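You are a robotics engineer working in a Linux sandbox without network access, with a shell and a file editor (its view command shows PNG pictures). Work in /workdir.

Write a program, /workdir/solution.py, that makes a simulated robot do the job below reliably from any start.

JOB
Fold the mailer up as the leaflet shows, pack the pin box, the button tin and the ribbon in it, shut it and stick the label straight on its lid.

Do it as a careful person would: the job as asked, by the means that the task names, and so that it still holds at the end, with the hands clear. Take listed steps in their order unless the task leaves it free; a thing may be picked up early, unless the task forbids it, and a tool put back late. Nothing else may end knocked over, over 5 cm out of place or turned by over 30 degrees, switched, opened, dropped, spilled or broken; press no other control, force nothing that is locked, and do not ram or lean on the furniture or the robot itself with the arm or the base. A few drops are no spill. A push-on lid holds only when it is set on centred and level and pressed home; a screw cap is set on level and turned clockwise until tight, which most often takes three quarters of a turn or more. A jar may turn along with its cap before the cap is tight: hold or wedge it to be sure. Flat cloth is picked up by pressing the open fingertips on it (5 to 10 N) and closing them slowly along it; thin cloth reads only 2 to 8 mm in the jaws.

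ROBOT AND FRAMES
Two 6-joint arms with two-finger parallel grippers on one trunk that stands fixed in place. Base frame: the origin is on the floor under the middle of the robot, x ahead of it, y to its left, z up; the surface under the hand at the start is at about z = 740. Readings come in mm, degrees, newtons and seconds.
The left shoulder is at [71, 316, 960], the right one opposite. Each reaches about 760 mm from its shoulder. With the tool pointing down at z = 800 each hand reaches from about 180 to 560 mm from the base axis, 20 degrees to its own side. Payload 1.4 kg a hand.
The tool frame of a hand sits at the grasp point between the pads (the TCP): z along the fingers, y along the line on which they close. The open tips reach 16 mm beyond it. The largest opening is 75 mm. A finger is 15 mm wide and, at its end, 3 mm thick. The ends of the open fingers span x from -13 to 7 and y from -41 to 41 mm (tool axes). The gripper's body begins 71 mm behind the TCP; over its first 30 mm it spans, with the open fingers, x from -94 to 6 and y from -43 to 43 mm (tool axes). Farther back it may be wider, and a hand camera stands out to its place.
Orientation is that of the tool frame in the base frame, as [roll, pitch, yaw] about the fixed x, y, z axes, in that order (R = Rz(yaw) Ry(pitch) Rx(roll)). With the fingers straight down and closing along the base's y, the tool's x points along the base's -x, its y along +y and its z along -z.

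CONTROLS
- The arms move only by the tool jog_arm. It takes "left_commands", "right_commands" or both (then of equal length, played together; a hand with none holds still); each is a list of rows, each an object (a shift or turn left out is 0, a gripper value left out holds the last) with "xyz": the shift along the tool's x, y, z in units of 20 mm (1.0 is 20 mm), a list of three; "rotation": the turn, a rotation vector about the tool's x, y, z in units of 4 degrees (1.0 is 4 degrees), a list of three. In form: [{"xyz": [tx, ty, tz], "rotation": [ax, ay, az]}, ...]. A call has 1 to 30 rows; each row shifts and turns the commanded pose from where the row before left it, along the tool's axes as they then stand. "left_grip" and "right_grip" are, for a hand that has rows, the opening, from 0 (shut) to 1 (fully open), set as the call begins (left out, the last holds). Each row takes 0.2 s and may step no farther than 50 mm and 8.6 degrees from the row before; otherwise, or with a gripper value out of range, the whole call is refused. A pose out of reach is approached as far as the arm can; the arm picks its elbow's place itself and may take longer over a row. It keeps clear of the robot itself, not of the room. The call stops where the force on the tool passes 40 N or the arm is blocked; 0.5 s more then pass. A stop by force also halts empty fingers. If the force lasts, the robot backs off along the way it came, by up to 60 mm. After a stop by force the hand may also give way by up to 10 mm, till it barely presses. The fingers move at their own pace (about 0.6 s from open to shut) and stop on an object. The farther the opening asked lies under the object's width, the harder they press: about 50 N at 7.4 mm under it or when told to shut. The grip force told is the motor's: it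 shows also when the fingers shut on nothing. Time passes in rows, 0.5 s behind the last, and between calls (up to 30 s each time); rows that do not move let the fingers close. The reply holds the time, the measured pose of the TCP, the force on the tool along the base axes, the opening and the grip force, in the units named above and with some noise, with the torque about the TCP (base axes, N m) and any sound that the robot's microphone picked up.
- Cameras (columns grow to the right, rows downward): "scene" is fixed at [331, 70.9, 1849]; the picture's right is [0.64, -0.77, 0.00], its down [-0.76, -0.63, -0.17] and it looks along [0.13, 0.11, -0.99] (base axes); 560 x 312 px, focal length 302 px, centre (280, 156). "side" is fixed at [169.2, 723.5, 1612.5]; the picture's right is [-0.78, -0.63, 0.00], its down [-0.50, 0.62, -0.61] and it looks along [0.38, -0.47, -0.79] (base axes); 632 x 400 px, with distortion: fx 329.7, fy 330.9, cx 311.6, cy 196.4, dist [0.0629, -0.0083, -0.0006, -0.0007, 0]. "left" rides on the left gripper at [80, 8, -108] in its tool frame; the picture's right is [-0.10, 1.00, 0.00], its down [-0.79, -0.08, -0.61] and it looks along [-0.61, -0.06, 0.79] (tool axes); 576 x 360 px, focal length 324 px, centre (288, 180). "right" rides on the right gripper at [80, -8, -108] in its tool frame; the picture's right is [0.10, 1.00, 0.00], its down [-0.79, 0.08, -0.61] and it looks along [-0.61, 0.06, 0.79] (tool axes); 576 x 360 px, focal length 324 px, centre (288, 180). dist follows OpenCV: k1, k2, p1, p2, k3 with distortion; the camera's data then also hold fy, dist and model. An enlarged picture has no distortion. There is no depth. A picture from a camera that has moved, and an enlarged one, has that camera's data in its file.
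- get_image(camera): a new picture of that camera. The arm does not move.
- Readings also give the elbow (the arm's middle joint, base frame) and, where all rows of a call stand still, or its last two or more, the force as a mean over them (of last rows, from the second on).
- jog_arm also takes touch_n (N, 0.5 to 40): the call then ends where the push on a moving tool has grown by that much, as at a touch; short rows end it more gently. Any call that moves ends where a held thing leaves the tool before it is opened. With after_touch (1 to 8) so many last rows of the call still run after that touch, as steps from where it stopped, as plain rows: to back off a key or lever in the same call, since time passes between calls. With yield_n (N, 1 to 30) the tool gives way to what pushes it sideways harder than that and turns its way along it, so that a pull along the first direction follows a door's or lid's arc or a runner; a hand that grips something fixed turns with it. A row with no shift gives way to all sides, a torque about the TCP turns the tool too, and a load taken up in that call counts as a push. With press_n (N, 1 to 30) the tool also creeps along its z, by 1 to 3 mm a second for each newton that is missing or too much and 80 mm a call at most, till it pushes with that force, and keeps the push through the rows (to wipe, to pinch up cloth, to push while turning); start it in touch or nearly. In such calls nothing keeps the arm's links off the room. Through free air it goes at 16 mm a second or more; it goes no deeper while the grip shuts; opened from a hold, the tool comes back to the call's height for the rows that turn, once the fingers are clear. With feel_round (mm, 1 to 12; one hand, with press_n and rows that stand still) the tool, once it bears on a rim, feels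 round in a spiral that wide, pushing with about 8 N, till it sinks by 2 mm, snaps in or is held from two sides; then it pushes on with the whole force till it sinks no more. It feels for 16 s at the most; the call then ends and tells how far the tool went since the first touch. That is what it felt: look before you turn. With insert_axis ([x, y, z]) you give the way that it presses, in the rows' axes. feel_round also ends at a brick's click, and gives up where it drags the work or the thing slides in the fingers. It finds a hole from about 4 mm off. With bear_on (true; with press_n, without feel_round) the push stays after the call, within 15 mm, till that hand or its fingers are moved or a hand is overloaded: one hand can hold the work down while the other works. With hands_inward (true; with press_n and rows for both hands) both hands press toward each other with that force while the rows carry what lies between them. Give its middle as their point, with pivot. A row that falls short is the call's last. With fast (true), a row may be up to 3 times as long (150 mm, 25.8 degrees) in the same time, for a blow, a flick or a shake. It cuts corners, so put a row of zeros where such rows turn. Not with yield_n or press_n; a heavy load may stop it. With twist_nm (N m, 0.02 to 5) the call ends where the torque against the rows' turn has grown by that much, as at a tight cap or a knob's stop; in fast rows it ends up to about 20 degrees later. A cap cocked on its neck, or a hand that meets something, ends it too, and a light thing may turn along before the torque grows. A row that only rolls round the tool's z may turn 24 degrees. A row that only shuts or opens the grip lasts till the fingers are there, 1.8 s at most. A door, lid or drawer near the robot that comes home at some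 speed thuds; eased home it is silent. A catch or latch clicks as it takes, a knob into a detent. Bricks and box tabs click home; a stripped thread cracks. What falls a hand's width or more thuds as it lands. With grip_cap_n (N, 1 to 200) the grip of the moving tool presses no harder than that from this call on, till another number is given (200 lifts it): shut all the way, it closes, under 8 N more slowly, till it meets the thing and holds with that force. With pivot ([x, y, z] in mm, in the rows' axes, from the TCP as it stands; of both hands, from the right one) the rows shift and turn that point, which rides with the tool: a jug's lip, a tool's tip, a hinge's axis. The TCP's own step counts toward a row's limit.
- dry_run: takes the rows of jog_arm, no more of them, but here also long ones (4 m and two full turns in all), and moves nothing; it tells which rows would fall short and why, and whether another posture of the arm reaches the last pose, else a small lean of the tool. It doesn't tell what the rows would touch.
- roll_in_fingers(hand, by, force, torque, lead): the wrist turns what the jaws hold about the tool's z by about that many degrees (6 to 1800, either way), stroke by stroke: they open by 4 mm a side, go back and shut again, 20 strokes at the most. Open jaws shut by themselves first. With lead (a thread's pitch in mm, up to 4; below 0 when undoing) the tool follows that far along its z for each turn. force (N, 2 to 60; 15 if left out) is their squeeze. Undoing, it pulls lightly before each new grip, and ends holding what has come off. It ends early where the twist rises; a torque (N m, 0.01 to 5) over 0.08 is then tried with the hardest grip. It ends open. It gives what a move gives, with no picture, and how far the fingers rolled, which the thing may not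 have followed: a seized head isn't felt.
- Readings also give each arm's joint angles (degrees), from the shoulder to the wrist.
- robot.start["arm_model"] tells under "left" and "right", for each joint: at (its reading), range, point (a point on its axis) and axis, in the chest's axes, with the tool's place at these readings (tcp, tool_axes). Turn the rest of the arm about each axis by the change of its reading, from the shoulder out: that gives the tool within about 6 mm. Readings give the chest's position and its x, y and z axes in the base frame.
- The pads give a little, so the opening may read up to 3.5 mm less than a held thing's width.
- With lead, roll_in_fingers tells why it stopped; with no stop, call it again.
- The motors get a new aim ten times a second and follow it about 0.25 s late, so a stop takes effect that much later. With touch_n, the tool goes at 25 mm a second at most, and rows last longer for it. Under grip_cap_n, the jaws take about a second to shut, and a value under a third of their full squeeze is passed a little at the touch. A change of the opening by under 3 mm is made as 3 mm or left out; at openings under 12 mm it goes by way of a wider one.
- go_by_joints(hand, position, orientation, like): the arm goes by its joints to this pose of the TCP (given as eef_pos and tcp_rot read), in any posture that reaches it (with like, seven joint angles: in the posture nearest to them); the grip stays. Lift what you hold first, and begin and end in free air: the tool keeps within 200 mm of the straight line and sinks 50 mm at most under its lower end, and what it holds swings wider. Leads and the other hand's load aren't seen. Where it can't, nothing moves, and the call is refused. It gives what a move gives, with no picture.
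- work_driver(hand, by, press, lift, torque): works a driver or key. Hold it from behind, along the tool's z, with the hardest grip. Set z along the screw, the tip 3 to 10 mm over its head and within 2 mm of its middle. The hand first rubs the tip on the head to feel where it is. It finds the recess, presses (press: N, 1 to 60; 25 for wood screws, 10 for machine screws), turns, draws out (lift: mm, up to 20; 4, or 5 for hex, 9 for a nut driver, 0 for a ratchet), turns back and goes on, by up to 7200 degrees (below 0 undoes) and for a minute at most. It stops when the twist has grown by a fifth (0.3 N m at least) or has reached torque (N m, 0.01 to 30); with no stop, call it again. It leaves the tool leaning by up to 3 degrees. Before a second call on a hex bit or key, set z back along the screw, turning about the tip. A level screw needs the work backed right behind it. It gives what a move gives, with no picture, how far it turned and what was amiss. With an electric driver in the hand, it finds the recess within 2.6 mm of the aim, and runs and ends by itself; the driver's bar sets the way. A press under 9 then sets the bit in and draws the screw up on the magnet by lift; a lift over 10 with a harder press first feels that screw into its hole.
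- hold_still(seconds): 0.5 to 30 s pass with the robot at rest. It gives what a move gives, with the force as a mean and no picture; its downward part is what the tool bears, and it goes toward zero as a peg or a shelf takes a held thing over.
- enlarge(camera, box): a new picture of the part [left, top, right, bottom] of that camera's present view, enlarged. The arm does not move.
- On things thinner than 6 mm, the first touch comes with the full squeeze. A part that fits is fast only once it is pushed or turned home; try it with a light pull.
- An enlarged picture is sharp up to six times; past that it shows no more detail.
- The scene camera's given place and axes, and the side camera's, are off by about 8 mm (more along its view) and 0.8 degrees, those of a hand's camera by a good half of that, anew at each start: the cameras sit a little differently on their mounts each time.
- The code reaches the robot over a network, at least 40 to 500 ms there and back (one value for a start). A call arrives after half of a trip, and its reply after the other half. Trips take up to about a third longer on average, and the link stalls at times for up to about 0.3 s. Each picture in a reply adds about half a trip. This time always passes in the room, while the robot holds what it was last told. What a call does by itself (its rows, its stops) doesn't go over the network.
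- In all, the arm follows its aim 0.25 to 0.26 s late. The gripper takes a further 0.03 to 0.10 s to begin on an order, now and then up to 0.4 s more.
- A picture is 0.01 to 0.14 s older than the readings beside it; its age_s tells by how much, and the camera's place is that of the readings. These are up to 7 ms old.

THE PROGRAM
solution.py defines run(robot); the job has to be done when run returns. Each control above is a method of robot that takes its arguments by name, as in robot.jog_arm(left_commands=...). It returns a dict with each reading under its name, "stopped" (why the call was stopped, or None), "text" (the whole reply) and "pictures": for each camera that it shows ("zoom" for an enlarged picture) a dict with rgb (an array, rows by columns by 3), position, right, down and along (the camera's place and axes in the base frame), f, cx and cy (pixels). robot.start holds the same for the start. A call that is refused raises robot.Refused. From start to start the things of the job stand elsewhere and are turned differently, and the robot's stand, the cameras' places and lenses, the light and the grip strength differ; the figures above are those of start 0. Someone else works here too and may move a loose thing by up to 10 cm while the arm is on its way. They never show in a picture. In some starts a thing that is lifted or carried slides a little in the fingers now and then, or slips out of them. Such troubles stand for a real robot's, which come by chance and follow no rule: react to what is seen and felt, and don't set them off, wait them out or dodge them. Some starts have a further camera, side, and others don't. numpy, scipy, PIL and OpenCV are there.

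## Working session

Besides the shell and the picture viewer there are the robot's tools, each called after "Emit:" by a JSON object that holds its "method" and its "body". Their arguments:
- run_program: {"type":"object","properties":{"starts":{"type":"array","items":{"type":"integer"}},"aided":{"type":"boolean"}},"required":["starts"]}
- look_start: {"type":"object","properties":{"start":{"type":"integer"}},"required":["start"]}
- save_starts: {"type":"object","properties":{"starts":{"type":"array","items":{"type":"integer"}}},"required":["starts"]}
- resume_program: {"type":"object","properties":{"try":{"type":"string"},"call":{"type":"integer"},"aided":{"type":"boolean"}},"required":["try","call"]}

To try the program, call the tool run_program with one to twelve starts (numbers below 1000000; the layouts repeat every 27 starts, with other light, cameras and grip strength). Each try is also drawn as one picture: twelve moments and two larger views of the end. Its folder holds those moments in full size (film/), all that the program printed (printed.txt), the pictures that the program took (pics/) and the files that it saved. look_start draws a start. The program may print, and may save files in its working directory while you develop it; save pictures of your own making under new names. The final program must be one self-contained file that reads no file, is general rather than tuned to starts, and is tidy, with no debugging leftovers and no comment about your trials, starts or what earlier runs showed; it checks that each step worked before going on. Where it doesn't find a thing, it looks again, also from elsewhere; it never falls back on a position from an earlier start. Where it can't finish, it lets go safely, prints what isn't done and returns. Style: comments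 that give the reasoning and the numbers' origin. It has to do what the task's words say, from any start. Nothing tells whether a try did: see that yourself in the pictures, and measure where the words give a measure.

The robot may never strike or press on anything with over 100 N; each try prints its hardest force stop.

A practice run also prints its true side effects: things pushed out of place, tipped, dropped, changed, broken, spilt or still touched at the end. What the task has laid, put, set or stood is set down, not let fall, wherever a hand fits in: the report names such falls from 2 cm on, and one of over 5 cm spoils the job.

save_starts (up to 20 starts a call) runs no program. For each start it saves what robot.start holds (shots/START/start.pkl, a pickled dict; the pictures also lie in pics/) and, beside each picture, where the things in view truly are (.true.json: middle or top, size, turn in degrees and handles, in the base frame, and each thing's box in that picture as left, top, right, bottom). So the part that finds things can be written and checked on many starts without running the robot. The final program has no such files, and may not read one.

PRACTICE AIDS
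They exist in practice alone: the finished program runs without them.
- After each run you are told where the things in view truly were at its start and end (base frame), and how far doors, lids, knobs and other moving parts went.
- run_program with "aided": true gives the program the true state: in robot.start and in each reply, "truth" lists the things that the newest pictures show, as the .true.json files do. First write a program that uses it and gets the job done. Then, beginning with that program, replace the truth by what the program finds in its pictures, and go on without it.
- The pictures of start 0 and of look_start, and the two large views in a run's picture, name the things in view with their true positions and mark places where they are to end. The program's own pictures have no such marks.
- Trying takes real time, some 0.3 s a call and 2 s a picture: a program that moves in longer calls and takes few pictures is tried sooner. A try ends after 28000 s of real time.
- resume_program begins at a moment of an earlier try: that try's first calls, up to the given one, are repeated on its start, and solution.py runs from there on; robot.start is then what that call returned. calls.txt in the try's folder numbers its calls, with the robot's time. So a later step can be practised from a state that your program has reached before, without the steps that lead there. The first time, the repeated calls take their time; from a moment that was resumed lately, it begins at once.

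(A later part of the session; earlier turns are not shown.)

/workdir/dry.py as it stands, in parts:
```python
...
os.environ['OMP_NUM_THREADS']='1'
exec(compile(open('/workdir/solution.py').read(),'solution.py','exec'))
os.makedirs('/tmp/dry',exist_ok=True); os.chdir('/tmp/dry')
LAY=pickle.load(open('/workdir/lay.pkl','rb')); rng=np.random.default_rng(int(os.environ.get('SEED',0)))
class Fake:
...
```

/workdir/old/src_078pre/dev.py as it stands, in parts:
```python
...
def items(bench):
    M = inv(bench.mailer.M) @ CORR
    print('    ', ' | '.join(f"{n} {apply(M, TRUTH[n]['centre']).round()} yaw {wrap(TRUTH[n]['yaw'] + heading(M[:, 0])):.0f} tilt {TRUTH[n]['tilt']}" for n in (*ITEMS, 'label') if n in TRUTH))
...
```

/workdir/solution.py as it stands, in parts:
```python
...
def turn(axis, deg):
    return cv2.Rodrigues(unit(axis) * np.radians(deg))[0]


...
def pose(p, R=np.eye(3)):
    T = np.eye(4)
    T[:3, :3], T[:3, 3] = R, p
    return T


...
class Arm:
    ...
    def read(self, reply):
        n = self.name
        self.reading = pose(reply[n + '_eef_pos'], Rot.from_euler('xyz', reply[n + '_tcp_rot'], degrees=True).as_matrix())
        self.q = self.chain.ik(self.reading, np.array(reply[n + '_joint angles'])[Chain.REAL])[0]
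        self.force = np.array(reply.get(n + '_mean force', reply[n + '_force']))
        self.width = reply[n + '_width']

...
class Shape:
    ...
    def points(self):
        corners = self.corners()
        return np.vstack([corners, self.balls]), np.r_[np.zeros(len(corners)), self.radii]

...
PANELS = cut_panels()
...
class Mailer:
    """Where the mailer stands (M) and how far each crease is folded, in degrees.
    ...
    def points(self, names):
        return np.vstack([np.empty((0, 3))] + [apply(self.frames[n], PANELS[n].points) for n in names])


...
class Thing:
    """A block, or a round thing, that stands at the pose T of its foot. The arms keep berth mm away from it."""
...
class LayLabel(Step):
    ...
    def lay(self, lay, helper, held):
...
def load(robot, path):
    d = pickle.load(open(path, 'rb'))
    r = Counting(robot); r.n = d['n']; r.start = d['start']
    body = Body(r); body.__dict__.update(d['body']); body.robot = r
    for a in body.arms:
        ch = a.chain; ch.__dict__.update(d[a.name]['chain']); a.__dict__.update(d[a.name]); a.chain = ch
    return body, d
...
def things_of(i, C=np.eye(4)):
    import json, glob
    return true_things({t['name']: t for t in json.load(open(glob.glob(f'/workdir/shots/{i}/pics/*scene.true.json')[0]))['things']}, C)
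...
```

```bash
cd /workdir && cut -c1-220 /tmp/dry/24.txt; cat src/fold.py
```

```text
== lift the right back ear #0 call 3 real 142 cpu 141
  * 1.5 right -1 {deg: 60, tilt: 8} 
  <> [293.  13.] -67  lbe=20
== fold up the back wall #0 call 13 real 142 cpu 141
  here 34.3 free 28.2 best 23.6 after 0
  * move [305.  40.] -90 x1.0 right 1 {u: 124, toward: 0, tilt: 0} 
  <> [303.  36.] -87  lbe=20
  * 23.6 left -1 (24, 1, array([[ 6, 83], [32, 32]])) table:4 things:8 card:4
  <> [299.  43.] -85  B=46 lbe=25
== fold up the back wall #1 call 31 real 149 cpu 148
  here 10.1 free 3.7 best inf after 0
  * 10.1 left -1 (56, -1, array([[ 46, 134], [ 13, -35]])) reach:3 aimtrunk:4 aim:7
  <> [297.  51.] -86  B=78 lbe=13
== lift the right inner wall #0 call 41 real 158 cpu 157
  here inf free 3.7 best 20.1 after 10
  * move [365.  40.] -105 x1.0 left 1 {u: 124, toward: 180, tilt: 0} 
  <> [355.  42.] -102  B=78 lbe=13
  * 20.1 left 1 {deg: 36, tilt: 0} reach:-5 things:1 card:-5 aimtrunk:8
  <> [355.  42.] -102  B=78 lbe=13 RI=20
== lift the left inner wall #0 call 59 real 164 cpu 163
  * 3.7 left -1 {deg: 50, tilt: 16} 
  <> [355.  42.] -102  B=78 lbe=13 RI=20 LI=20
== lift the right front ear #0 call 68 real 164 cpu 164
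  * 2.8 left -1 {deg: 53, tilt: 0} trunk:8 aimtrunk:10
  <> [355.  42.] -102  B=78 lfe=20 lbe=13 RI=20 LI=20
== fold up the front wall #0 call 78 real 165 cpu 164
  * 33.9 left -1 (16, -1, array([[ 0, 44], [32, 53]])) trunk:8 card:-0 aimtrunk:4
  <> [356.  37.] -100  F=22 B=78 lfe=39 lbe=13 RI=20 LI=20
== fold up the front wall #1 call 88 real 168 cpu 167
  here 25.2 free 12.6 best 10.9 after 1
  * move [395.  40.] -120 x1.0 left 1 {u: 124, toward: 180, tilt: 0} 
  <> [389.  40.] -117  F=22 B=78 lfe=39 lbe=13 RI=20 LI=20
  * 10.6 left -1 (56, -1, array([[ 22, 125], [ 39, -24]])) reach:5
  <> [391.  45.] -113  F=73 B=78 lfe=39 lbe=13 RI=20 LI=20
== fold up the back wall #0 call 107 real 182 cpu 181
  * 0.0 left -1 (56, -1, array([[ 78, 160], [ 13, -50]])) 
  <> [377.  38.] -106  F=73 B=90 lfe=39 lbe=6 RI=20 LI=20
== fold in the right front ear #0 call 117 real 184 cpu 184
  here inf free 2.8 best inf after 17
  TROUBLE the hands have no room for it
  <> [377.  38.] -106  F=73 B=90 lfe=39 lbe=6 RI=20 LI=20
== fold in the right front ear #1 call 117 real 189 cpu 189
  here inf free 2.8 best inf after 17
  TROUBLE the hands have no room for it
  <> [377.  38.] -106  F=73 B=90 lfe=39 lbe=6 RI=20 LI=20
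== fold in the right front ear #2 call 117 real 194 cpu 193
  here inf free 2.8 best inf after 17
  TROUBLE the hands have no room for it
  <> [377.  38.] -106  F=73 B=90 lfe=39 lbe=6 RI=20 LI=20
== fold in the right front ear #3 call 117 real 199 cpu 199
  here inf free 2.8 best inf after 17
  TROUBLE the hands have no room for it
  <> [377.  38.] -106  F=73 B=90 lfe=39 lbe=6 RI=20 LI=20
Stopped: could not fold in the right front ear (the hands have no room for it).
Not done: fold in the right front ear, fold in the right back ear, fold in the left front ear, fold in the left back ear, raise the left side, raise the right side, roll the right inner wall over, roll the left inner wal


# ---------------------------------------------------------------------------------------------- folding

SIDE_PANELS = ['right outer wall', 'right wall top', 'right inner wall']
FARTHEST = 160          # a wall stays upright only if bent to its crease's end at 150 degrees; the hand leads by 10
SETTING = 6             # seconds till a fold has set as far as it will
SPRING = 0.025          # N mm with which a crease pushes back, per mm of its length and degree past where it rests


def finger_toward(R, direction):
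    return int(np.sign(R[:, 1] @ direction))


class Crease:
    """A panel's crease in a stroke's frame, at the place `along` it (u or v of the flat blank).

    A finger that comes from the side reaches `depth` mm past the panel's side edge."""

    def __init__(self, mailer, name, side, along, depth=0):
        panel, flip = PANELS[on_side(name, side)], vec(side, 1, 1)
        F = inv(mailer.M) @ mailer.frames[panel.parent]
        self.name, self.rest, self.spring, self.depth = name, mailer.angles[on_side(name, side)], SPRING * panel.length, depth
        self.point = flip * apply(F, panel.hinge + flip * np.abs(panel.axis) * along)
        self.flat, self.up = flip * (F[:3, :3] @ panel.out), flip * F[:3, 2]

    def outward(self, deg):
        return cos(deg) * self.flat + sin(deg) * self.up

    def standoff(self, deg, R):
        """From the middle of the card to between the tips of shut fingers that touch it."""
        x, y, z = self.outward(deg + 90) @ R
        return CARD / 2 + max(max(6 * x, np.interp(back, FINGER_BACK, FINGER_HEEL) * x) + np.interp(back, FINGER_BACK, FINGER_THICK) * abs(y) - back * z
                              for back in (0, self.depth))

    def key(self, deg, radius, R, lean_on=0.0):
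        """Shut fingers hold the panel at this angle. A crease gives way by half of what it is bent beyond 10 degrees."""
        force = self.spring * max(0, deg - max(self.rest, (deg - 10) / 2)) / radius
        point = self.point + radius * self.outward(deg) - self.standoff(deg, R) * self.outward(deg + 90)
        return Key(point, R, 0, 0, force * (self.outward(deg + 90) - lean_on * self.outward(deg)), {self.name: max(deg, self.rest)})

    def polar(self, point, R):
        """Angle of the panel and radius that fingertips at point stand for."""
        a, b = (point - self.point) @ self.flat, (point - self.point) @ self.up
        deg, radius = wrap(heading((a, b)) - 90) + 90, np.hypot(a, b)
        return deg + np.degrees(self.standoff(deg + 8, R) / radius), radius

    def urge(self, bench, stroke, key, deg):
        """From this key, push harder in small steps till the fingertips have the panel at deg, and let it set."""
        for _ in range(7):
            bench.follow_holder()
            short = deg - self.polar(bench.fingertip(stroke), key.R)[0]
            if not 2 < short < 50:
                break
            key = key.moved(0, push=key.push + np.clip(short / 12, 0.25, 0.8) * self.outward(deg + 80))
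            bench.go(stroke, key, key)
        bench.body.wait(SETTING)
        peek(bench, f'{_} est {deg - short:.0f}', stroke) #dev


def stays(deg):
    """What stays of a fold that was held for some seconds."""
    return 0.63 * (deg - 10)


class LiftEdge(Step):
    """Lift the edge of a small flat panel off the table, where nothing can get under it; on any one of the sides.

    One fingertip presses on the card behind the crease and the other stands on the table at the edge. The jaws close,
    but not so far that the first could slide over the crease, and the hand tips about it. A third of that stays."""

    def __init__(self, bench, name, v, sides):
        super().__init__(bench, 'lift the ' + on_side(name, sides[0]))
        self.name, self.v, self.sides, self.loose = name, v, sides, [on_side(name, side) for side in sides]
        self.edge = PANELS[name].shape[:, 0].max()
        self.length = self.edge - PANELS[name].at
        self.span = min(self.length + 10, 64)

    def done(self):
        return any(lifted(self.bench, self.name, side) for side in self.sides)

    def plan(self, bench):
        def make(deg, tilt):
            R = turn(Y, 3) @ lean(-90, tilt, -90)
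            pivot, inner = vec(self.edge - self.span, self.v, CARD + 6 * sin(abs(tilt))), finger_toward(R, -X)
            down = Key(pivot - 7 * X, R, self.span + 11, inner)
            tipped = [Key(pivot - 2 * X, turn(Y, -a) @ R, self.span, inner, -20 * Z, {self.name: a}) for a in np.linspace(0, deg, 4)]
            return [down.moved(45 * Z), down.moved(5 * Z), down.moved(0, push=-3 * Z)] + tipped + [tipped[-1].back(25).moved(25 * Z, width=75)]

        ranges = dict(deg=around(60 if self.length < 50 else 50, 7, 3, 0, 2), tilt=around(0, 8, 1, 3, 1.5))
        return bench.plan([stroke for side in self.sides for stroke in variants(bench.body.arms, make, [self.name], side, **ranges)])

    def do(self, stroke):
        bench, (_, near, down, *tipped, away) = self.bench, stroke.keys
        bench.begin(stroke)
        bench.poise(stroke, near)
        bench.go(stroke, down, mm=2)
        bench.go(stroke, *[tipped[0].moved(0, push=down.push)] * 2, grip_cap_n=13)
        bench.go(stroke, tipped[0])
        bench.go(stroke, tipped[0], *tipped, deg=12, mm=40, squeeze=self.span - self.length + 5, fast=True)
        peek(bench, 'tipped', stroke, down.finger) #dev
        bench.go(stroke, tipped[-1].moved(0, width=75, push=0 * Z), away, grip_cap_n=200)
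        bench.expect({self.name: 20}, stroke.side)


def lifted(bench, name, side):
    """Is the panel's free edge high enough for a fingertip to get under it?"""
    name = on_side(name, side)
    edge = PANELS[name].shape[side * PANELS[name].shape[:, 0] > np.abs(PANELS[name].shape[:, 0]).max() - 1].mean(0)
    return apply(bench.mailer.frames[name], edge)[2] > TABLE + 10


def by_ear(name, deg, ear_deg, slant, camera):
    """The jaws hold a wall's ear, coming from slant degrees above the ear's own direction."""
    f, ear = PANELS[name].out[1], 'right ' + name.replace('wall', 'ear')
    angles = {'floor': 0, name: deg, ear: ear_deg}
    F = about(PANELS[name].hinge, PANELS[name].axis, deg) @ about(PANELS[ear].hinge, PANELS[ear].axis, ear_deg)
    return Key(apply(F, (110, f * 85, CARD / 2)), F[:3, :3] @ axes(-way(f * slant), camera * f * way(f * slant - 90)), CARD,
               push=-np.interp(deg, [100, 130, 155], [4, 7, 11]) * Z, angles=angles)


def wall_stroke(bench, name, arm, slant, camera):
    """How far one grip can take a wall. The ear's crease is a free joint on the way: bend it as the arm needs."""
    touch = [name, 'right ' + name.replace('wall', 'ear')]
    rest, ear_rest = (bench.angle(part, arm.side) for part in touch)
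    rest -= bench.angle('floor')            # a tipped floor comes down as the back wall is lifted

    def opened(held, lying):
        """Turned as they will hold the ear, but centred on it as it lies, and the lower finger above the table."""
        key, card = (by_ear(name, *degs, slant, camera) for degs in (held, lying))
        key = card.moved(15 * (key.R - card.R)[:, 2], R=key.R, width=48, push=0 * Z)
        key.point[2] = max(key.point[2], 4 + 24 * abs(key.R[2, 1]))
        return [key.moved(42 * turn(PANELS[name].axis, lying[0]) @ vec(cos(lying[1]), 0, sin(lying[1]))), key]

    def fits(*keys, touch=touch):
        return bench.examine(Stroke(arm, arm.side, lambda: keys, {}, 0, touch), 3) >= 3

    for cost, deg, ear_deg in sorted((late / 5 + abs(bent) / 15, rest + late, ear_rest + bent) for late in (0, 6, 12) for bent in (0, 12, -12, 24, -24)):
        # Only where the wall still lies flat may the lower finger wedge the ear up on its way in.
        if fits(by_ear(name, deg, ear_deg, slant, camera)) and fits(*opened((deg, ear_deg), (rest, ear_rest)), touch=touch if rest < 15 else ()):
            break
    else:
        return None
    path = [(deg, ear_deg)]
    for deg in np.linspace(deg, FARTHEST, int((FARTHEST - deg) / 9) + 2)[1:]:
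        # Past upright the ear's lower edge meets the flat side wall unless the ear is bent back.
        most = np.interp(deg, [85, 100, 126, 155], [65, 14, -2, -48])
        wish = min(most - 4, np.interp(deg, [90, 155], [ear_rest, -52]))
        steps = sorted(path[-1][1] + vec(0, 7, -7, 14, -14, -20), key=lambda ear_deg: abs(ear_deg - wish))
        ear_deg = next((e for e in steps if -70 < e < most and fits(by_ear(name, deg, e, slant, camera))), None)
        if ear_deg is None:
            break
        path.append((deg, ear_deg))
    home = [step for step in path if step[0] > stays(path[-1][0]) - 3][::-1]
    keys = opened(path[0], (rest, ear_rest)) + [by_ear(name, *step, slant, camera) for step in path + home] + opened(home[-1], home[-1])[::-1]
    stroke = Stroke(arm, arm.side, lambda: keys, {}, cost + (FARTHEST - path[-1][0]) / 4, touch)
    stroke.info = slant, camera, np.array(path)[[0, -1]].T.round() #dev
    return stroke if stays(path[-1][0]) > min(rest + 6, 88) else None


class FoldWall(Step):
    """The jaws take a wall by an ear and turn it about its crease, which needs no second hand, but several grips."""
    tries = 7

    def __init__(self, bench, name, wish, enough):
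        super().__init__(bench, 'fold up the ' + name)
        self.name, self.ear, self.wish, self.enough = name, 'right ' + name.replace('wall', 'ear'), wish, enough
        self.needs = [LiftEdge(bench, self.ear, 75 * PANELS[name].out[1], (1, -1))]
        self.loose = [name, self.ear, on_side(self.ear, -1), 'back wall', 'lid']

    def done(self):
        return self.bench.angle(self.name) - self.bench.angle('floor') >= max(self.enough, self.wish - 2 * max(0, self.made - 1))

    def plan(self, bench):
        arms = [arm for arm in bench.body.arms if lifted(bench, self.ear, arm.side)]
        return bench.plan(filter(None, [wall_stroke(bench, self.name, arm, slant, camera) for arm in arms for slant in range(0, 66, 8) for camera in (1, -1)]))

    def do(self, stroke):
        bench, keys = self.bench, stroke.keys
        top = int(np.argmax([key.angles[self.name] for key in keys]))
        bench.begin(stroke)
        bench.poise(stroke, keys[1])
        bench.pinch(stroke, keys[2].moved(0, push=-Z))
        bench.go(stroke, *keys[2:top + 1], squeeze=CARD)
        bench.body.wait(SETTING)
        peek(bench, 'held', stroke) #dev
        bench.go(stroke, *keys[top:-2], squeeze=CARD)
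        bench.go(stroke, keys[-2], *keys[-2:])
        bench.expect({**keys[-1].angles, self.name: min(90, stays(keys[top].angles[self.name]))}, stroke.side)


def lid_frame(lid, flap=0, wall=90):
    """The tuck flap's frame; with the flap straight, that is the lid's too."""
    return functools.reduce(np.dot, [about(PANELS[name].hinge, PANELS[name].axis, deg) for name, deg in (('back wall', wall), ('lid', lid), ('tuck flap', flap))])


def by_flap(u, v, slant, lid, flap, wall=90):
    """The jaws hold the flap from its free edge, slanting to their own side, their tips at u, v of the flat blank."""
    F = lid_frame(lid, flap, wall)
    return Key(apply(F, (u, v, CARD / 2)), F[:3, :3] @ axes(-way(90 - slant), way(-slant)), CARD, angles={'back wall': wall, 'lid': lid, 'tuck flap': flap})


def by_lid(bench, arm, lid, force):
    """The jaws reach over the straight flap down to the lid, hold that at this angle and press the mailer down by it."""
    def make(u, slant):
        shut = by_flap(u, 195, slant, rest, 0, wall)
        opened = shut.moved(0, width=40)
        return [opened.back(85), opened, shut, by_flap(u, 195, slant, lid, 0).moved(0, push=-force * Z)]

    rest, wall = bench.angle('lid'), bench.angle('back wall')
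    return variants([arm], make, ['lid', 'tuck flap'], u=around(55, 10, 2, 1), slant=around(25, 10, 2, 4, 0.3))


class FoldEar(Step):
    """Shut fingers sweep an ear in. The other hand holds the ear's wall, which the least outward force would unfold."""
    MOST = 146

    def __init__(self, bench, arm, name):
        super().__init__(bench, 'fold in the ' + on_side(name, arm.side))
        self.arm, self.name, self.wall = arm, name, PANELS[name].parent
        self.loose, self.outcome = [on_side(name, arm.side), self.wall], {on_side(name, arm.side): stays(self.MOST)}
        self.along = 59 * PANELS[self.wall].out[1]      # low down, where a push has little hold on the wall

    def done(self):
        return self.bench.angle(self.name, self.arm.side) > 80 - 3 * self.made

    def plan(self, bench):
        front, held = self.wall == 'front wall', bench.supposing(angles={self.wall: 90})
        crease = Crease(held.mailer, self.name, self.arm.side, self.along)

        def make(toward, tilt):
            R = lean(toward, tilt, toward - 90)
            behind = crease.key(crease.rest, 36, R).moved(-14 * crease.outward(crease.rest + 90))
            sweep = [crease.key(deg, 37, R, lean_on=-np.interp(deg, [90, 125], [0, 0.4 * front])) for deg in np.linspace(crease.rest, self.MOST - 8, 7)]
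            sweep = [key.moved(0, push=0.75 * key.push - 0.2 * np.linalg.norm(key.push) * Z) for key in sweep]
            home = [crease.key(deg, radius, R).moved(0, push=0 * Z, angles={self.name: max(deg, 85)}) for deg, radius in ((120, 37), (90, 38), (60, 43))]
            return [behind.moved(40 * X + 20 * Z), behind] + sweep + home + [home[-1].back(50)]

        strokes = variants([self.arm], make, [self.name], toward=around(-17 if front else -41, 4, 3, 2, 0.3), tilt=around(50, 3, 4, 0, 0.5))
        return held.plan_pair(strokes, lambda arm: by_front_wall(bench, arm) if front else by_lid(bench, arm, bench.angle('lid'), 5))

    def do(self, stroke, holder):
        bench, keys = self.bench, stroke.keys
        with bench.gripped(holder):
            bench.approach(stroke)
            bench.poise(stroke, keys[1])
            bench.go(stroke, *keys[2:9], mm=10)
            Crease(bench.mailer, self.name, stroke.side, self.along).urge(bench, stroke, keys[8], self.MOST)
            bench.go(stroke, *keys[9:], mm=10)
            bench.expect(self.outcome)


class RaiseSide(Step):
    """Shut fingers get under the inner wall's edge, work on to the outer wall and push that upright.

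    They stay low and advance between two lifts, unloaded: a fingertip that sticks to the inner wall only curls that up."""

    def __init__(self, bench, arm):
        super().__init__(bench, f'raise the {arm.name} side')
        self.arm, self.loose = arm, [on_side(name, arm.side) for name in SIDE_PANELS[::2]]
        self.needs, self.outcome = [LiftEdge(bench, SIDE_PANELS[2], -28, [arm.side])], {self.loose[0]: 50}

    def done(self):
        return self.bench.angle(SIDE_PANELS[0], self.arm.side) > 38

    def plan(self, bench):
        def make(toward, tilt, v):
            R, crease = lean(toward, tilt, toward - 90), Crease(bench.mailer, SIDE_PANELS[0], self.arm.side, v)
            keys = [Key((u, v, z), R, 0) for u, z in ((240, 55), (230, 5), (198, 5), (190, 18), (168, 4), (159, 16), (140, 8))]
            keys += [crease.key(deg, 42, R) for deg in (45, 65, 80, 90)]
            return keys + [Key((u, v, z), R, 0, angles={SIDE_PANELS[0]: 50}) for u, z in ((150, 45), (190, 90))]

        strokes = variants([self.arm], make, SIDE_PANELS, toward=around(0, 15, 2, 2), tilt=around(55, 6, 3, 0, 1.5), v=around(0, 12, 2, 0))
        return bench.supposing(angles={'front wall': 90}).plan_pair(strokes, functools.partial(by_front_wall, bench, force=13))

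    def do(self, stroke, holder):
        bench, keys = self.bench, stroke.keys
        with bench.gripped(holder):
            bench.approach(stroke)
            bench.poise(stroke, keys[1])
            bench.go(stroke, *keys[2:-2], mm=6)
            bench.body.wait(4)
            peek(bench, f'{keys[-3].point}', stroke) #dev
            bench.go(stroke, *keys[-2:])
            bench.expect(self.outcome)


def straddle(outer, top, inner, height, radius, force, pitch, v):
    """One fingertip on the outer wall at this height, the other on the inner wall at this radius."""
    angles = dict(zip(SIDE_PANELS, (outer, top, inner)))
    frames = Mailer(np.eye(4), angles).frames
    a, b = (apply(frames[name], vec(PANELS[name].at + r, 0, 0)) for name, r in ((SIDE_PANELS[0], height), (SIDE_PANELS[2], radius)))
    R = turn(Y, heading((a[0] - b[0], b[2] - a[2]))) @ lean(-90, pitch, -90)
    return Key((a + b) / 2 + v * Y, R, np.linalg.norm(a - b), angles=angles, push=-force * Z)


LATCHED = dict(zip(SIDE_PANELS + ['right front ear', 'right back ear', 'front wall', 'back wall'], (90, 80, 100, 90, 90, 90, 90)))


class RollSide(Step):
    """One fingertip backs the outer wall while the other takes the inner wall over and down.

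    That leaves the tab above its slot, as the narrow wall top bends less than the inner wall. So the palm presses on
    the wall top, and the hand twists till the inner fingertip has the tab home; shut jaws would hold it back."""
    SPRUNG = dict(zip(SIDE_PANELS, (52, 36, 66)))       # what stays if the tab does not catch

    def __init__(self, bench, arm):
        super().__init__(bench, f'roll the {arm.name} inner wall over')
        self.arm, self.needs = arm, [RaiseSide(bench, arm)]
        self.others = [{on_side(name, arm.side): deg for name, deg in angles.items()} for angles in (LATCHED, self.SPRUNG)]

    def done(self):
        outer, top, inner = (self.bench.angle(name, self.arm.side) for name in SIDE_PANELS)
        return outer > 80 and top + inner > 160

    @staticmethod
    def pressing(twist, force, lift=0, width=15):
        T = about(vec(89.5, 0, 65), Y, -twist) @ pose(vec(89.5, 25, 12 + lift), lean(-90, 44, -90))
        return Key(T[:3, 3], T[:3, :3], width, push=-force * Z, angles=LATCHED).moved(0, behind=PALM)

    def plan(self, bench):
        def make(pitch, v):
            keys = [straddle(*step, pitch, v) for step in (
                (80, 10, 40, 48, 40, 0), (83, 30, 60, 48, 40, 2), (85, 45, 75, 46, 40, 2), (86, 55, 90, 33, 40, 3), (88, 65, 100, 22, 42, 3))]
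            pressed = [self.pressing(7, 16), self.pressing(0, 0, 10, 40), self.pressing(0, 0, 70, 40)]
            return [keys[0].moved(by * X, angles={}) for by in (110, 60)] + keys + pressed

        strokes = variants([self.arm], make, list(LATCHED)[:5], pitch=around(42, 6, 4, 0), v=around(15, 8, 3, 0))
        return bench.supposing(angles={'front wall': 90}).plan_pair(strokes, functools.partial(by_front_wall, bench))

    def latch(self, stroke):
        """True once the tab is heard to click."""
        bench, pressing = self.bench, self.pressing
        for force in (15, 18, 20):
            bench.go(stroke, *[pressing(0, 0, 8)] * 3)
            bench.go(stroke, pressing(-3, 4), *[pressing(-3, 10)] * 3, *[pressing(0, force)] * 5, mm=3)
            for twist in (6, 12, 16, 16, 8, 18):
                if 'click' not in bench.body.heard:
                    bench.go(stroke, *[pressing(twist, force)] * 4, deg=2)
            peek(bench, f'{force}', stroke) #dev
            bench.go(stroke, pressing(4, 0), pressing(0, 0, 4))
            if 'click' in bench.body.heard:
                return True
        return False

    def do(self, stroke, holder):
        bench, (*rolling, _, opened, away) = self.bench, stroke.keys
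        with bench.gripped(holder):
            bench.approach(stroke)
            bench.body.heard = ''
            for key in rolling[2:]:
                bench.go(stroke, key, mm=8)
            latched = self.latch(stroke)
            bench.go(stroke, opened, opened, away)
            bench.expect(LATCHED if latched else self.SPRUNG, stroke.side)
            if latched:     # the front wall now stays upright
                holder.revise(rest=90)
```

```bash
cd /workdir && cat src/plan.py src/shape.py && cat off.py && cat src/dev.py | sed -n 1,110p
```

```text
# ---------------------------------------------------------------------------------------------- keeping clear

class Thing:
    """A block, or a round thing, that stands at the pose T of its foot. The arms keep berth mm away from it."""

    def __init__(self, T, size, berth=10):
        self.T, self.size, self.berth = T, vec(*size), berth
        half = np.maximum(self.size / 2 + berth - 10, 1)
        grid = np.array(list(itertools.product(*[np.linspace(-1, 1, min(int(h / 7) + 2, 15)) for h in half])))
        grid = grid[np.abs(grid).max(1) == 1]
        if size[0] == size[1]:
            grid[:, :2] /= np.maximum(1, np.linalg.norm(grid[:, :2], axis=1, keepdims=True))
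        self.points = apply(T, grid * half + self.size / 2 * Z)


class Space:
    """What one arm has to keep clear of: things {name: points}, the mailer and the other arm.

    Its fingers, but nothing else of it, may meet what is named in touch."""

    def __init__(self, things, mailer, ground, span, touch, other):
        self.ground, self.span, self.other = ground, span, other
        self.things = np.vstack([np.empty((0, 3))] + [pts for name, pts in things.items() if name not in touch])
        # Card that lies flat counts as table.
        self.card, self.touched = (pts[pts[:, 2] > TABLE + 5] for pts in map(mailer.points, (set(PANELS) - set(touch), set(PANELS) & set(touch))))
        self.touched = np.vstack([self.touched] + [pts for name, pts in things.items() if name in touch])

    def margins(self, shape):
        """Room to spare in mm, beyond what the errors of each kind of obstacle call for."""
        pts, radii = shape.points()
        behind = (shape.T[:3, 3] - pts) @ shape.T[:3, 2]
        out = {'trunk': shape.from_trunk() - 3, 'table': (pts[:, 2] - radii - self.ground + np.interp(behind, [0, 70], [12, -3])).min(),
               'walls': (np.minimum(pts[:, 1] - self.span[0], self.span[1] - pts[:, 1]) - radii).min() + 40}
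        if self.other:
            out['arm'] = shape.from_arm(self.other) - 8
        if len(self.things):
            out['things'] = min(shape.from_fingers(self.things).min(), shape.from_rest(self.things).min()) - 10
        if len(self.card):
            out['card'] = min(shape.from_fingers(self.card).min() - 1, shape.from_rest(self.card).min() - 4)
        if len(self.touched):
            out['touched'] = shape.from_rest(self.touched).min() - 2
        return out

    def route(self, arm, goal, *widths):
        """Motor angles from the arm's aim to the goal: two random trees are grown till they meet, then cut short."""
        start, rng = arm.aim_q, np.random.default_rng(0)

        def spare_at(q):
            return min(self.margins(Shape(arm, q, widths[int(sweep(q - start) > sweep(q - goal))])).values())

        ends = [(q, min(spare_at(q), WIDE_BERTH) - 2) for q in (start, goal)]

        def free(a, b):
            n = int(sweep(b - a) / 12) + 1
            for i in rng.permutation(n):
                q = a + (b - a) * (i + 1) / n
                if spare_at(q) < min([WIDE_BERTH] + [spare + 0.08 * sweep(q - end) for end, spare in ends]):
                    return False
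            return True

        trees, way = ([[start]], [[goal]]), [start, goal] if free(start, goal) else None
        for attempt in range(1500):
            if way:
                break
            mine, theirs = trees[attempt % 2], trees[1 - attempt % 2]
            # Less of the second and third joints lifts the hand, and above the work there is mostly room.
            wish = start + (goal - start) * rng.uniform() + rng.normal(vec(0, -12, -8, 0, 0, 0), vec(20, 15, 20, 25, 25, 30))
            wish = np.clip(wish, arm.chain.lo + 4, arm.chain.hi - 4)
            branch = min(mine, key=lambda b: sweep(wish - b[-1]))
            q = branch[-1] + (wish - branch[-1]) * min(1, rng.uniform(30, 160) / sweep(wish - branch[-1]))
            if free(branch[-1], q):
                mine.append(branch + [q])
                link = min(theirs, key=lambda b: sweep(q - b[-1]))
                if free(q, link[-1]):
                    way = (mine[-1] + link[::-1])[::-1 if attempt % 2 else 1]
        if not way:
            raise Trouble(f'the {arm.name} arm finds no clear way')
        rows, i = [], 0
        while i < len(way) - 1:
            j = next(j for j in range(len(way) - 1, i, -1) if j == i + 1 or free(way[i], way[j]))
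            n = int(max(sweep(way[j] - way[i]) / 36, np.abs(way[j] - way[i])[[0, 3, 4, 5]].sum() / 9)) + 1
            rows += list(np.linspace(way[i], way[j], n + 1)[1:])
            i = j
        return rows


WIDE_BERTH = 20


def sweep(dq):
    """About how far the hand moves, in mm, when the joints turn by dq."""
    return np.linalg.norm(dq * vec(7, 7, 6, 4.5, 3.3, 2.2))


# ---------------------------------------------------------------------------------------------- room that an arm takes
# Measured from pictures of one hand taken by the other. Tool axes, from the fingertips, in mm.

FINGER_BACK = vec(0, 24, 44, 55, 68)        # distance behind the tip,
FINGER_HEEL = vec(-6, -26, -48, -62, -94)   # where its sloping edge lies there (the straight one is at x = 6),
FINGER_THICK = vec(3, 6.5, 12, 16, 22)      # and how thick it is
PALM = 79                                   # the fingers' carriers bridge the jaws this far behind the tips
PLATE = np.array([[x, y, z] for x in (-94, -44, 6) for y in (-43, 0, 43) for z in (-87, -104)])
LENS = vec(85, 0, -133)
AXLE = vec(-44, 0, -133)                    # the last joint's axis, where the camera's stalk sits on it
WRIST = vec(-44, 0, -182)


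def outside(*beyond):
    """Distance from a solid, given how far points lie beyond each of its faces; below zero inside."""
    b = np.array(beyond)
    return np.sqrt((np.maximum(b, 0) ** 2).sum(0)) + np.minimum(b.max(0), 0)


class Shape:
    """An arm in one posture: wedges for the fingers, a slab for their rails and balls for the rest."""

    def __init__(self, arm, q, width):
        T, _, joint = arm.chain.joints(q + arm.bend(q))
        joint = apply(arm.base, joint)
        self.T, self.width, self.shoulder = arm.base @ T @ pose(TIP * Z), width, joint[0]
        lens, axle, wrist = apply(self.T, [LENS - 8 * arm.side * Y, AXLE, WRIST])
        runs = [(lens, lens, 1, 17), (axle, lens, 8, 7), (axle, wrist, 3, 33), (joint[4], 1.35 * joint[4] - 0.35 * wrist, 2, 39),
                (joint[3], joint[3], 1, 44), (joint[3], joint[2], 7, 36), (joint[2], joint[1], 5, 42)]
        runs += [(self.T[:3, 3], apply(self.T, arm.load * Z), 3, 30)] if arm.load else []
        self.balls = np.vstack([np.linspace(a, b, n) for a, b, n, _ in runs])
        self.radii = np.concatenate([np.full(n, r) for _, _, n, r in runs])

    def corners(self):
        fingers = [np.c_[x + 0 * FINGER_BACK, s * (self.width / 2 + FINGER_THICK), -FINGER_BACK] for x in (FINGER_HEEL, 6) for s in (1, -1)]
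        return apply(self.T, np.vstack(fingers + [PLATE]))

    def from_fingers(self, pts):
        x, y, z = apply(inv(self.T), pts).T
        y = np.abs(y) - self.width / 2
        return outside(np.maximum(-y, y - np.interp(-z, FINGER_BACK, FINGER_THICK)), np.maximum(z, -87 - z),
                       np.maximum(x - 6, 0.65 * (np.interp(-z, FINGER_BACK, FINGER_HEEL) - x)))

    def from_rest(self, pts):
        x, y, z = apply(inv(self.T), pts).T
        balls = np.sqrt(np.maximum((pts ** 2).sum(1)[:, None] + (self.balls ** 2).sum(1) - 2 * pts @ self.balls.T, 0)) - self.radii
        return np.minimum(outside(np.abs(x + 44) - 50, np.abs(y) - 43, np.abs(z + 95.5) - 8.5), balls.min(1))

    def points(self):
        corners = self.corners()
        return np.vstack([corners, self.balls]), np.r_[np.zeros(len(corners)), self.radii]

    def from_arm(self, other):
        return min((np.minimum(a.from_fingers(pts), a.from_rest(pts)) - radii).min()
                   for a, (pts, radii) in ((self, other.points()), (other, self.points())))

    def from_trunk(self):
        """From the trunk's front and top, as dry runs tell them, and with the hand from the arm's own base."""
        pts, radii = self.points()
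        base = outside(np.linalg.norm((pts - self.shoulder)[:, :2], axis=1) - 70, pts[:, 2] - 1030) - radii
        return min((outside(pts[:, 0] - 170, pts[:, 2] - 865) - radii).min(), base[:-12].min())

    def hides(self, point, eye):
        sight = np.linspace(point, eye, 60)
        return min(self.from_fingers(sight).min(), self.from_rest(sight).min()) < 45
import os; os.environ['OMP_NUM_THREADS']='1'
from lib import *
import sys
class R0: Refused=Exception
def bench_of(path, things=False):
    d=pickle.load(open('/workdir/runs/'+path,'rb')); R0.start=d['start']
    body,d=load(R0,'/workdir/runs/'+path); b=Bench(body); b.ground=TABLE; b.span=d['span']; b.table=d['table']
    b.mailer=Mailer(d['M'],d['angles'])
    if things: b.things,b.packed=({n: Thing(*v) for n, v in d[k].items()} for k in ('things', 'packed'))
    return b
def show(b, strokes, n=4):
    out=[]
    for s in strokes:
        sp=b.examine(s,-60); out.append((s.cost+crowding(sp),s))
    for c,s in sorted(out,key=lambda x:x[0])[:n]: note(f'{c:.1f}',s)
def spy(step, b, n=3):
    def pp(self, strokes, helpers):
        show(self,strokes,n); show(self,helpers(self.body.other(strokes[0].arm)),n); return NO_PLAN
    old=Bench.plan_pair; Bench.plan_pair=pp
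    try: step.plan(b)
    finally: Bench.plan_pair=old
    p=step.plan(b); print('PAIR',round(p[0],1)); note('',*p[1:])

import pickle, os, sys
DIGITS = 0; WANT = ['F', 'B']
np.set_printoptions(suppress=True, precision=1, linewidth=200)
class Counting:
    def __init__(self, robot): self.r, self.n, self.start, self.Refused = robot, 0, robot.start, robot.Refused
    def __getattr__(self, k):
        f = getattr(self.r, k)
        def g(**kw):
            self.n += 1
            self.last = f(**kw)
            for t in self.last.get('truth', []): TRUTH[t['name']] = t
            if k in ('jog_arm', 'hold_still', 'go_by_joints'):
                for l in self.last['text'].splitlines():
                    if not (l.startswith(('time', 'chest', 'stops so')) or 'joints allow' in l or any(l.split(':')[0].endswith(e) for e in ('eef_pos', 'tcp_rot', 'force', 'moment', 'width', 'angles', 'elbow'))): print(f'   ({self.n})', l[:250])
            return self.last
        return g
def save(body, tag, **kw):
    r = body.robot; body.wait(); body.robot = None
    pickle.dump(dict(body=body.__dict__ and {k: v for k, v in body.__dict__.items() if k not in ('left', 'right', 'arms')}, left=body.left.__dict__ | {'chain': body.left.chain.__dict__}, right=body.right.__dict__ | {'chain': body.right.chain.__dict__}, n=r.n, start=r.start, **kw), open(f'{tag}.pkl', 'wb'))
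    body.robot = r
    print('SAVED', tag, 'call', r.n)
def load(robot, path):
    d = pickle.load(open(path, 'rb'))
    r = Counting(robot); r.n = d['n']; r.start = d['start']
    body = Body(r); body.__dict__.update(d['body']); body.robot = r
    for a in body.arms:
        ch = a.chain; ch.__dict__.update(d[a.name]['chain']); a.__dict__.update(d[a.name]); a.chain = ch
    return body, d
SHORT = {'floor': 'tip', 'front wall': 'F', 'back wall': 'B', 'lid': 'LID', 'tuck flap': 'T', 'right front ear': 'rfe', 'left front ear': 'lfe', 'right back ear': 'rbe', 'left back ear': 'lbe', 'right outer wall': 'RO', 'left outer wall': 'LO', 'right wall top': 'RT', 'left wall top': 'LT', 'right inner wall': 'RI', 'left inner wall': 'LI', 'right lid wing': 'rw', 'left lid wing': 'lw'}
def true_M(seen):
    a = seen['mailer']; ang = {k: seen['mailer ' + k]['now'] for k in PANELS if 'mailer ' + k in seen}
    def known(k): return k == 'floor' or (k in ang and known(PANELS[k].parent))
    ks = [k for k in ang if known(PANELS[k].parent)]; m = Mailer(np.eye(4), ang)
    def res(x):
        M = on_table(*x); out = [x - vec(*a['centre'][:2], a['yaw'])]
        for k in ks:
            F = M @ m.frames[PANELS[k].parent]; e = apply(inv(F), seen['mailer ' + k]['pivot']) - PANELS[k].hinge
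            out.append([e @ PANELS[k].out] + ([e @ PANELS[k].axis] if 'ear' not in k and 'wing' not in k else []))
        return np.concatenate(out)
    return on_table(*least_squares(res, vec(*a['centre'][:2], a['yaw']), loss='soft_l1').x)
def why(s, **kw):
    for k, v in kw.items(): s.why[k] = min(v, s.why.get(k, 99))
def note(what, *strokes):
    for s in strokes: print('  *', what, s.arm.name, s.side, str(getattr(s, 'info', {k: np.round(v).astype(int).tolist() for k, v in s.how.items()})).replace('\n', '').replace('.', '').replace('  ', '').replace("'", ''), ' '.join(f'{k}:{v:.0f}' for k, v in s.why.items() if v < 10))
import time; T0 = time.time(); TRUTH = {}; CORR = np.eye(4); PEEK = True; STOP = None; RESUME = None
def announce(step): print(f'== {step.what} #{step.made} call {step.bench.body.robot.n} real {time.time() - T0:.0f} cpu {time.process_time():.0f}')
def angles_text(seen): return ' '.join(f"{v}={seen['mailer ' + k]['now']:.0f}" for k, v in SHORT.items() if 'mailer ' + k in seen and abs(seen['mailer ' + k]['now']) >= 1.5)
def peek(bench, tag, stroke=None, finger=0, at=(0, 30, 50), size=150):
    body, M = bench.body, bench.mailer.M; r = body.robot; s = ''
    if stroke: tag += f' tip {bench.fingertip(stroke, finger)} w {stroke.arm.width} f {M[:3, :3].T @ stroke.arm.felt * vec(stroke.side, 1, 1)}'
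    if PEEK:
        cam = 'side' if 'side' in r.start['pictures'] else 'scene'
        pic = Picture(r.start['pictures'][cam]); p = apply(M, at)
        c = pic.pixels(p); s = size * pic.f / np.linalg.norm(p - pic.T[:3, 3]); k = pic.size[0] / pic.size[1]
        rep = r.enlarge(camera=cam, box=[int(v) for v in np.clip([c[0] - s * k, c[1] - s, c[0] + s * k, c[1] + s], 0, np.tile(pic.size, 2))])
        seen = {t['name']: t for t in rep.get('truth', [])}; s = angles_text(seen)
        if 'mailer' in seen:
            m = seen['mailer']; e = inv(M) @ CORR @ true_M(seen); s += f" | M {e[0, 3]:.1f} {e[1, 3]:.1f} {heading(e[:, 0]):.1f}" + (f" tilt {m['tilt']}" if m['tilt'] else '')
    print(f'  [{r.n}] {tag}: {s}', body.heard[-40:])
def lpeek(bench, stroke, tag): peek(bench, tag, stroke, size=80)
def true_things(th, C=np.eye(4)):
    at = lambda n, z=0: C @ shifted(on_table(*th[n]['centre'][:2], th[n]['yaw']), z * Z)
    out = {n: Thing(at(n, 8), ITEMS[n], 3) for n in ITEMS}
    a, b = (vec(*th[n]['centre']) for n in ('button tin', 'ribbon'))
    out['board'] = Thing(C @ on_table(*(a + b)[:2] / 2, heading(b - a) + 90), (100, 230, 8), 4)
    out['feeder'] = Thing(at('label') @ pose(31 * Y), SIZES['feeder'])
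    return out
def things_of(i, C=np.eye(4)):
    import json, glob
    return true_things({t['name']: t for t in json.load(open(glob.glob(f'/workdir/shots/{i}/pics/*scene.true.json')[0]))['things']}, C)
def true_mailer(guess):
    return Mailer(CORR @ true_M(TRUTH), {**guess.angles, 'floor': TRUTH['mailer']['tilt'] or 0, **{k: TRUTH['mailer ' + k]['now'] for k in SHORT if 'mailer ' + k in TRUTH}})
def compare(m, t):
    e = inv(t.M) @ m.M
    return f"err {e[0, 3]:.1f} {e[1, 3]:.1f} {heading(e[:, 0]):.1f} | " + ' '.join(f'{v}={m.angles[k]:.0f}' + (f'({t.angles[k]:.0f})' if abs(m.angles[k] - t.angles[k]) > 2.5 else '') for k, v in SHORT.items() if max(abs(m.angles[k]), abs(t.angles[k])) > 3)
def slim(p): return {k: v for k, v in p.__dict__.items() if k not in ('edges', 'evidence', 'logs')}
def surveyed(bench, guesses, loose, pics, share):
    t = true_mailer(bench.mailer) if 'mailer' in TRUTH else bench.mailer; n = bench.body.robot.n
    pickle.dump(dict(guess=(guesses[0].M, guesses[0].angles), others=[g.angles for g in guesses[1:]], true=(t.M, t.angles), found=(bench.mailer.M, bench.mailer.angles), loose=loose, pics=[slim(p) for p in pics]), open(f'v{n:04d}.pkl', 'wb'))
    text = compare(bench.mailer, t)
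    print(f'  <{n}> {share:.2f} at {bench.mailer.M[:2, 3].round()} {heading(bench.mailer.M[:, 0]):.0f}', text if len(pics) > 2 else text.split('|')[0])
    for k in [k for k in TRUTH if k.startswith('mailer ')]: del TRUTH[k]
def inspected(bench, name, camera, outline, x, score):
    T, t, e = outline.placed(x), TRUTH.get('parts board' if name == 'board' else name), ''
    if t: e = f"err {(T[:3, 3] - apply(CORR, t['centre']))[:2]} {wrap(heading(T[:, 0]) - t['yaw'] - heading(CORR[:, 0]), 180) * (not outline.round):.1f}"
    pickle.dump(dict(name=name, F=outline.F, x=x, pic=slim(outline.pic), true=t and apply(CORR, t['centre'])), open(f'i{bench.body.robot.n:04d}.pkl', 'wb'))
    print(f'  ({bench.body.robot.n}) {name} {camera} {score:.2f} at {T[:3, 3].round()} by {x}', e)
def calibrated(bench, pic, m):
    global CORR
    if 'mailer' in TRUTH: CORR = bench.mailer.M @ inv(true_M(TRUTH))
    print('scene', round(RIM.agreement(bench.mailer, [bench.body.overhead], [pic], 2) / len(pic.edges[0]), 2), (inv(pic.T) @ bench.body.overhead)[:3, 3], 'corr', apply(CORR, bench.mailer.M[:3, 3]) - bench.mailer.M[:3, 3], round(heading(CORR[:, 0]), 2))
def checkpoint(bench, steps):
    k = len(leaflet(bench)[:STOP]) - len(steps); f = lambda d: {n: (t.T, t.size, t.berth) for n, t in d.items()}
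    save(bench.body, f'k{k:02d}', k=k, M=bench.mailer.M, angles=bench.mailer.angles, things=f(bench.things), packed=f(bench.packed), table=bench.table, span=bench.span, corr=CORR)
def begin_dev(bench, robot):
    global CORR, get_ready
    if not RESUME: return bench, 0
    body, d = load(robot.r, '/workdir/runs/' + RESUME); bench = Bench(body); bench.ground = TABLE
    bench.mailer, bench.table, CORR = Mailer(d['M'], d['angles']), d['table'], d['corr']
    bench.things, bench.packed = ({n: Thing(*v) for n, v in d[k].items()} for k in ('things', 'packed'))
    bench.span = d['span']
    get_ready = lambda bench: None
    return bench, d['k']
def to_log():
    import builtins
    global print
    def print(*a):
        with open('log.txt', 'a') as f: builtins.print(*a, file=f)
        if str(a[0]).startswith(('Done', 'Stopped')): builtins.print(str(a[0]).split('\n')[0])
```

```bash
cd /workdir && cat > lay_plot.py <<'E'
import sys,pickle
exec(open('/workdir/solution.py').read())
LAY=pickle.load(open('/workdir/lay.pkl','rb'))
ims=[]
for i in map(int,sys.argv[1:]):
    M,table,foot=LAY[i]; th=things_of(i)
    im=np.full((400,560,3),255,np.uint8)
    P=lambda p:np.int32(np.c_[280-np.atleast_2d(p)[:,1]*.45,420-np.atleast_2d(p)[:,0]*.45])
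    cv2.polylines(im,[P(table.reshape(-1,2))],True,(0,0,0))
    th['leaflet']=Thing(foot@pose(10*Y,turn(X,-25)),(520,10,330),16)
    for n,t in th.items():
        for p in P(t.points): cv2.circle(im,tuple(map(int,p)),1,(0,0,255) if n=='feeder' else (0,150,0))
    for p in P(Mailer(M).points(PANELS)): cv2.circle(im,tuple(map(int,p)),1,(200,100,0))
    for x in (300,400,500): cv2.line(im,tuple(map(int,P([x,-30])[0])),tuple(map(int,P([x,30])[0])),(0,0,0))
    cv2.putText(im,str(i),(5,25),0,.8,(0,0,0)); ims.append(im)
while len(ims)%3: ims.append(ims[0]*0)
cv2.imwrite('m1.png',np.vstack([np.hstack(ims[i:i+3]) for i in range(0,len(ims),3)]))
E
python3 lay_plot.py 24 25 20 12 26 5
```

```text
(no output)
```

View /workdir/m1.png

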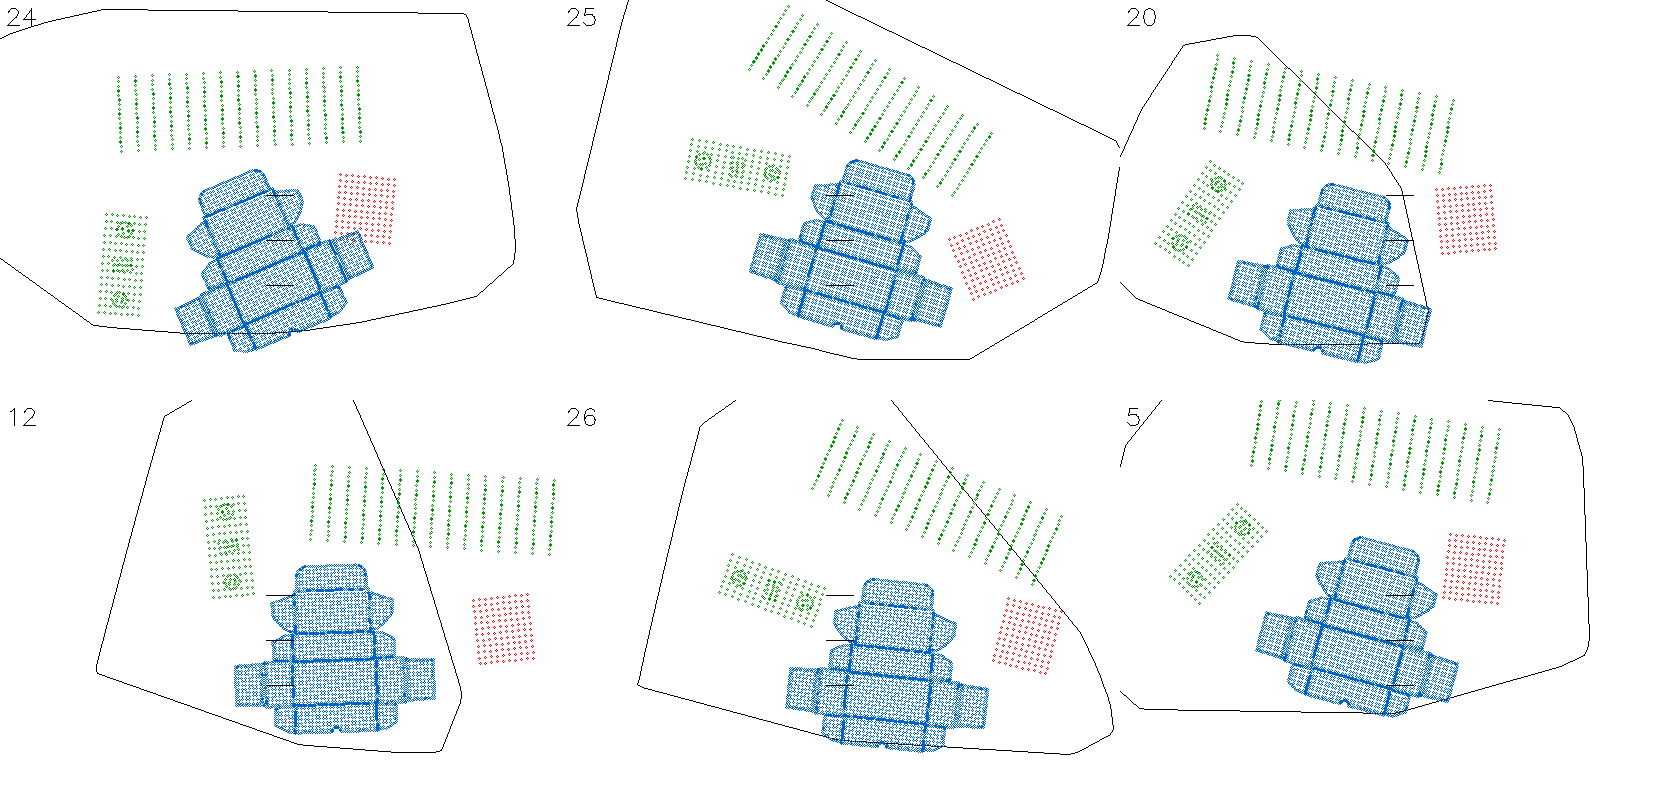

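```bash
cd /workdir && cp solution.py /tmp/sol_088.py && sed 's#/workdir/solution.py#/tmp/sol_088.py#' dry.py > /tmp/dry88.py && (nohup nice -n 19 python3 /tmp/dry88.py > /tmp/dry_all.txt 2>&1 &) ; cat ov lf
```

```text
#!/usr/bin/env python3
import sys,glob,re
AB=[('lift the ','^'),('fold up the back wall','B'),('fold up the front wall','F'),('fold in the ',''),('right ','r'),('left ','l'),('back ear','be'),('front ear','fe'),('raise the ','up.'),('side',''),('roll the ','roll.'),('inner wall over',''),('inner wall','I'),('pack the ',''),('button ',''),(' box',''),('fold the ',''),('lid wing','w'),('tuck ',''),(' the lid',''),('lay the label on','lay'),('stick the label down straight','press')]
for f in sorted(glob.glob(f'/workdir/runs/{sys.argv[1]}*/log.txt')):
    out=[]; last=''
    for l in open(f):
        if l.startswith('=='):
            w=l[3:l.index('#')].strip()
            for a,b in AB: w=w.replace(a,b)
            m=re.search(r' B=(\d+)',last)
            out.append(w+(f'[B{m[1]}]' if m and w.startswith('roll.r') else ''))
        elif '* move' in l: out.append('>')
        elif 'staged' in l: out.append('s')
        elif 'TROUBLE' in l: out.append('!('+l.split('TROUBLE')[1].strip()[:36]+')')
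        elif re.search(r'the force|out of reach|blocked|thud',l): out.append('!!'+l.strip()[:60])
        elif l.startswith(('Done','Stopped')): out.append(l.strip()[:70 if l[0]=='S' else 4])
        elif l.startswith('  <') and '|' in l: last=l
        elif l.startswith('calibrated'): out.append('c'+l.split()[-1])
    print(f.split('/')[-2][9:],' '.join(out).replace(' >','>'))
#!/bin/sh
# lf NNN_startS from to : compact log between patterns
W=250 /workdir/lg $1 "$2" | sed -n "1,/${3:-NEVER}/p" | grep -vE "^ <[0-9]+> [0-9.]+ at [^|]*$|^k[0-9][0-9] |^Not done" | sed -E "s/ err [-0-9. ]*\|/ |/; s/ heard:.*//; s/\.[0-9]([] ,])/\1/g; s/ (${X:-none})=[-0-9()]*//g" | cut -c1-${W:-160}
```

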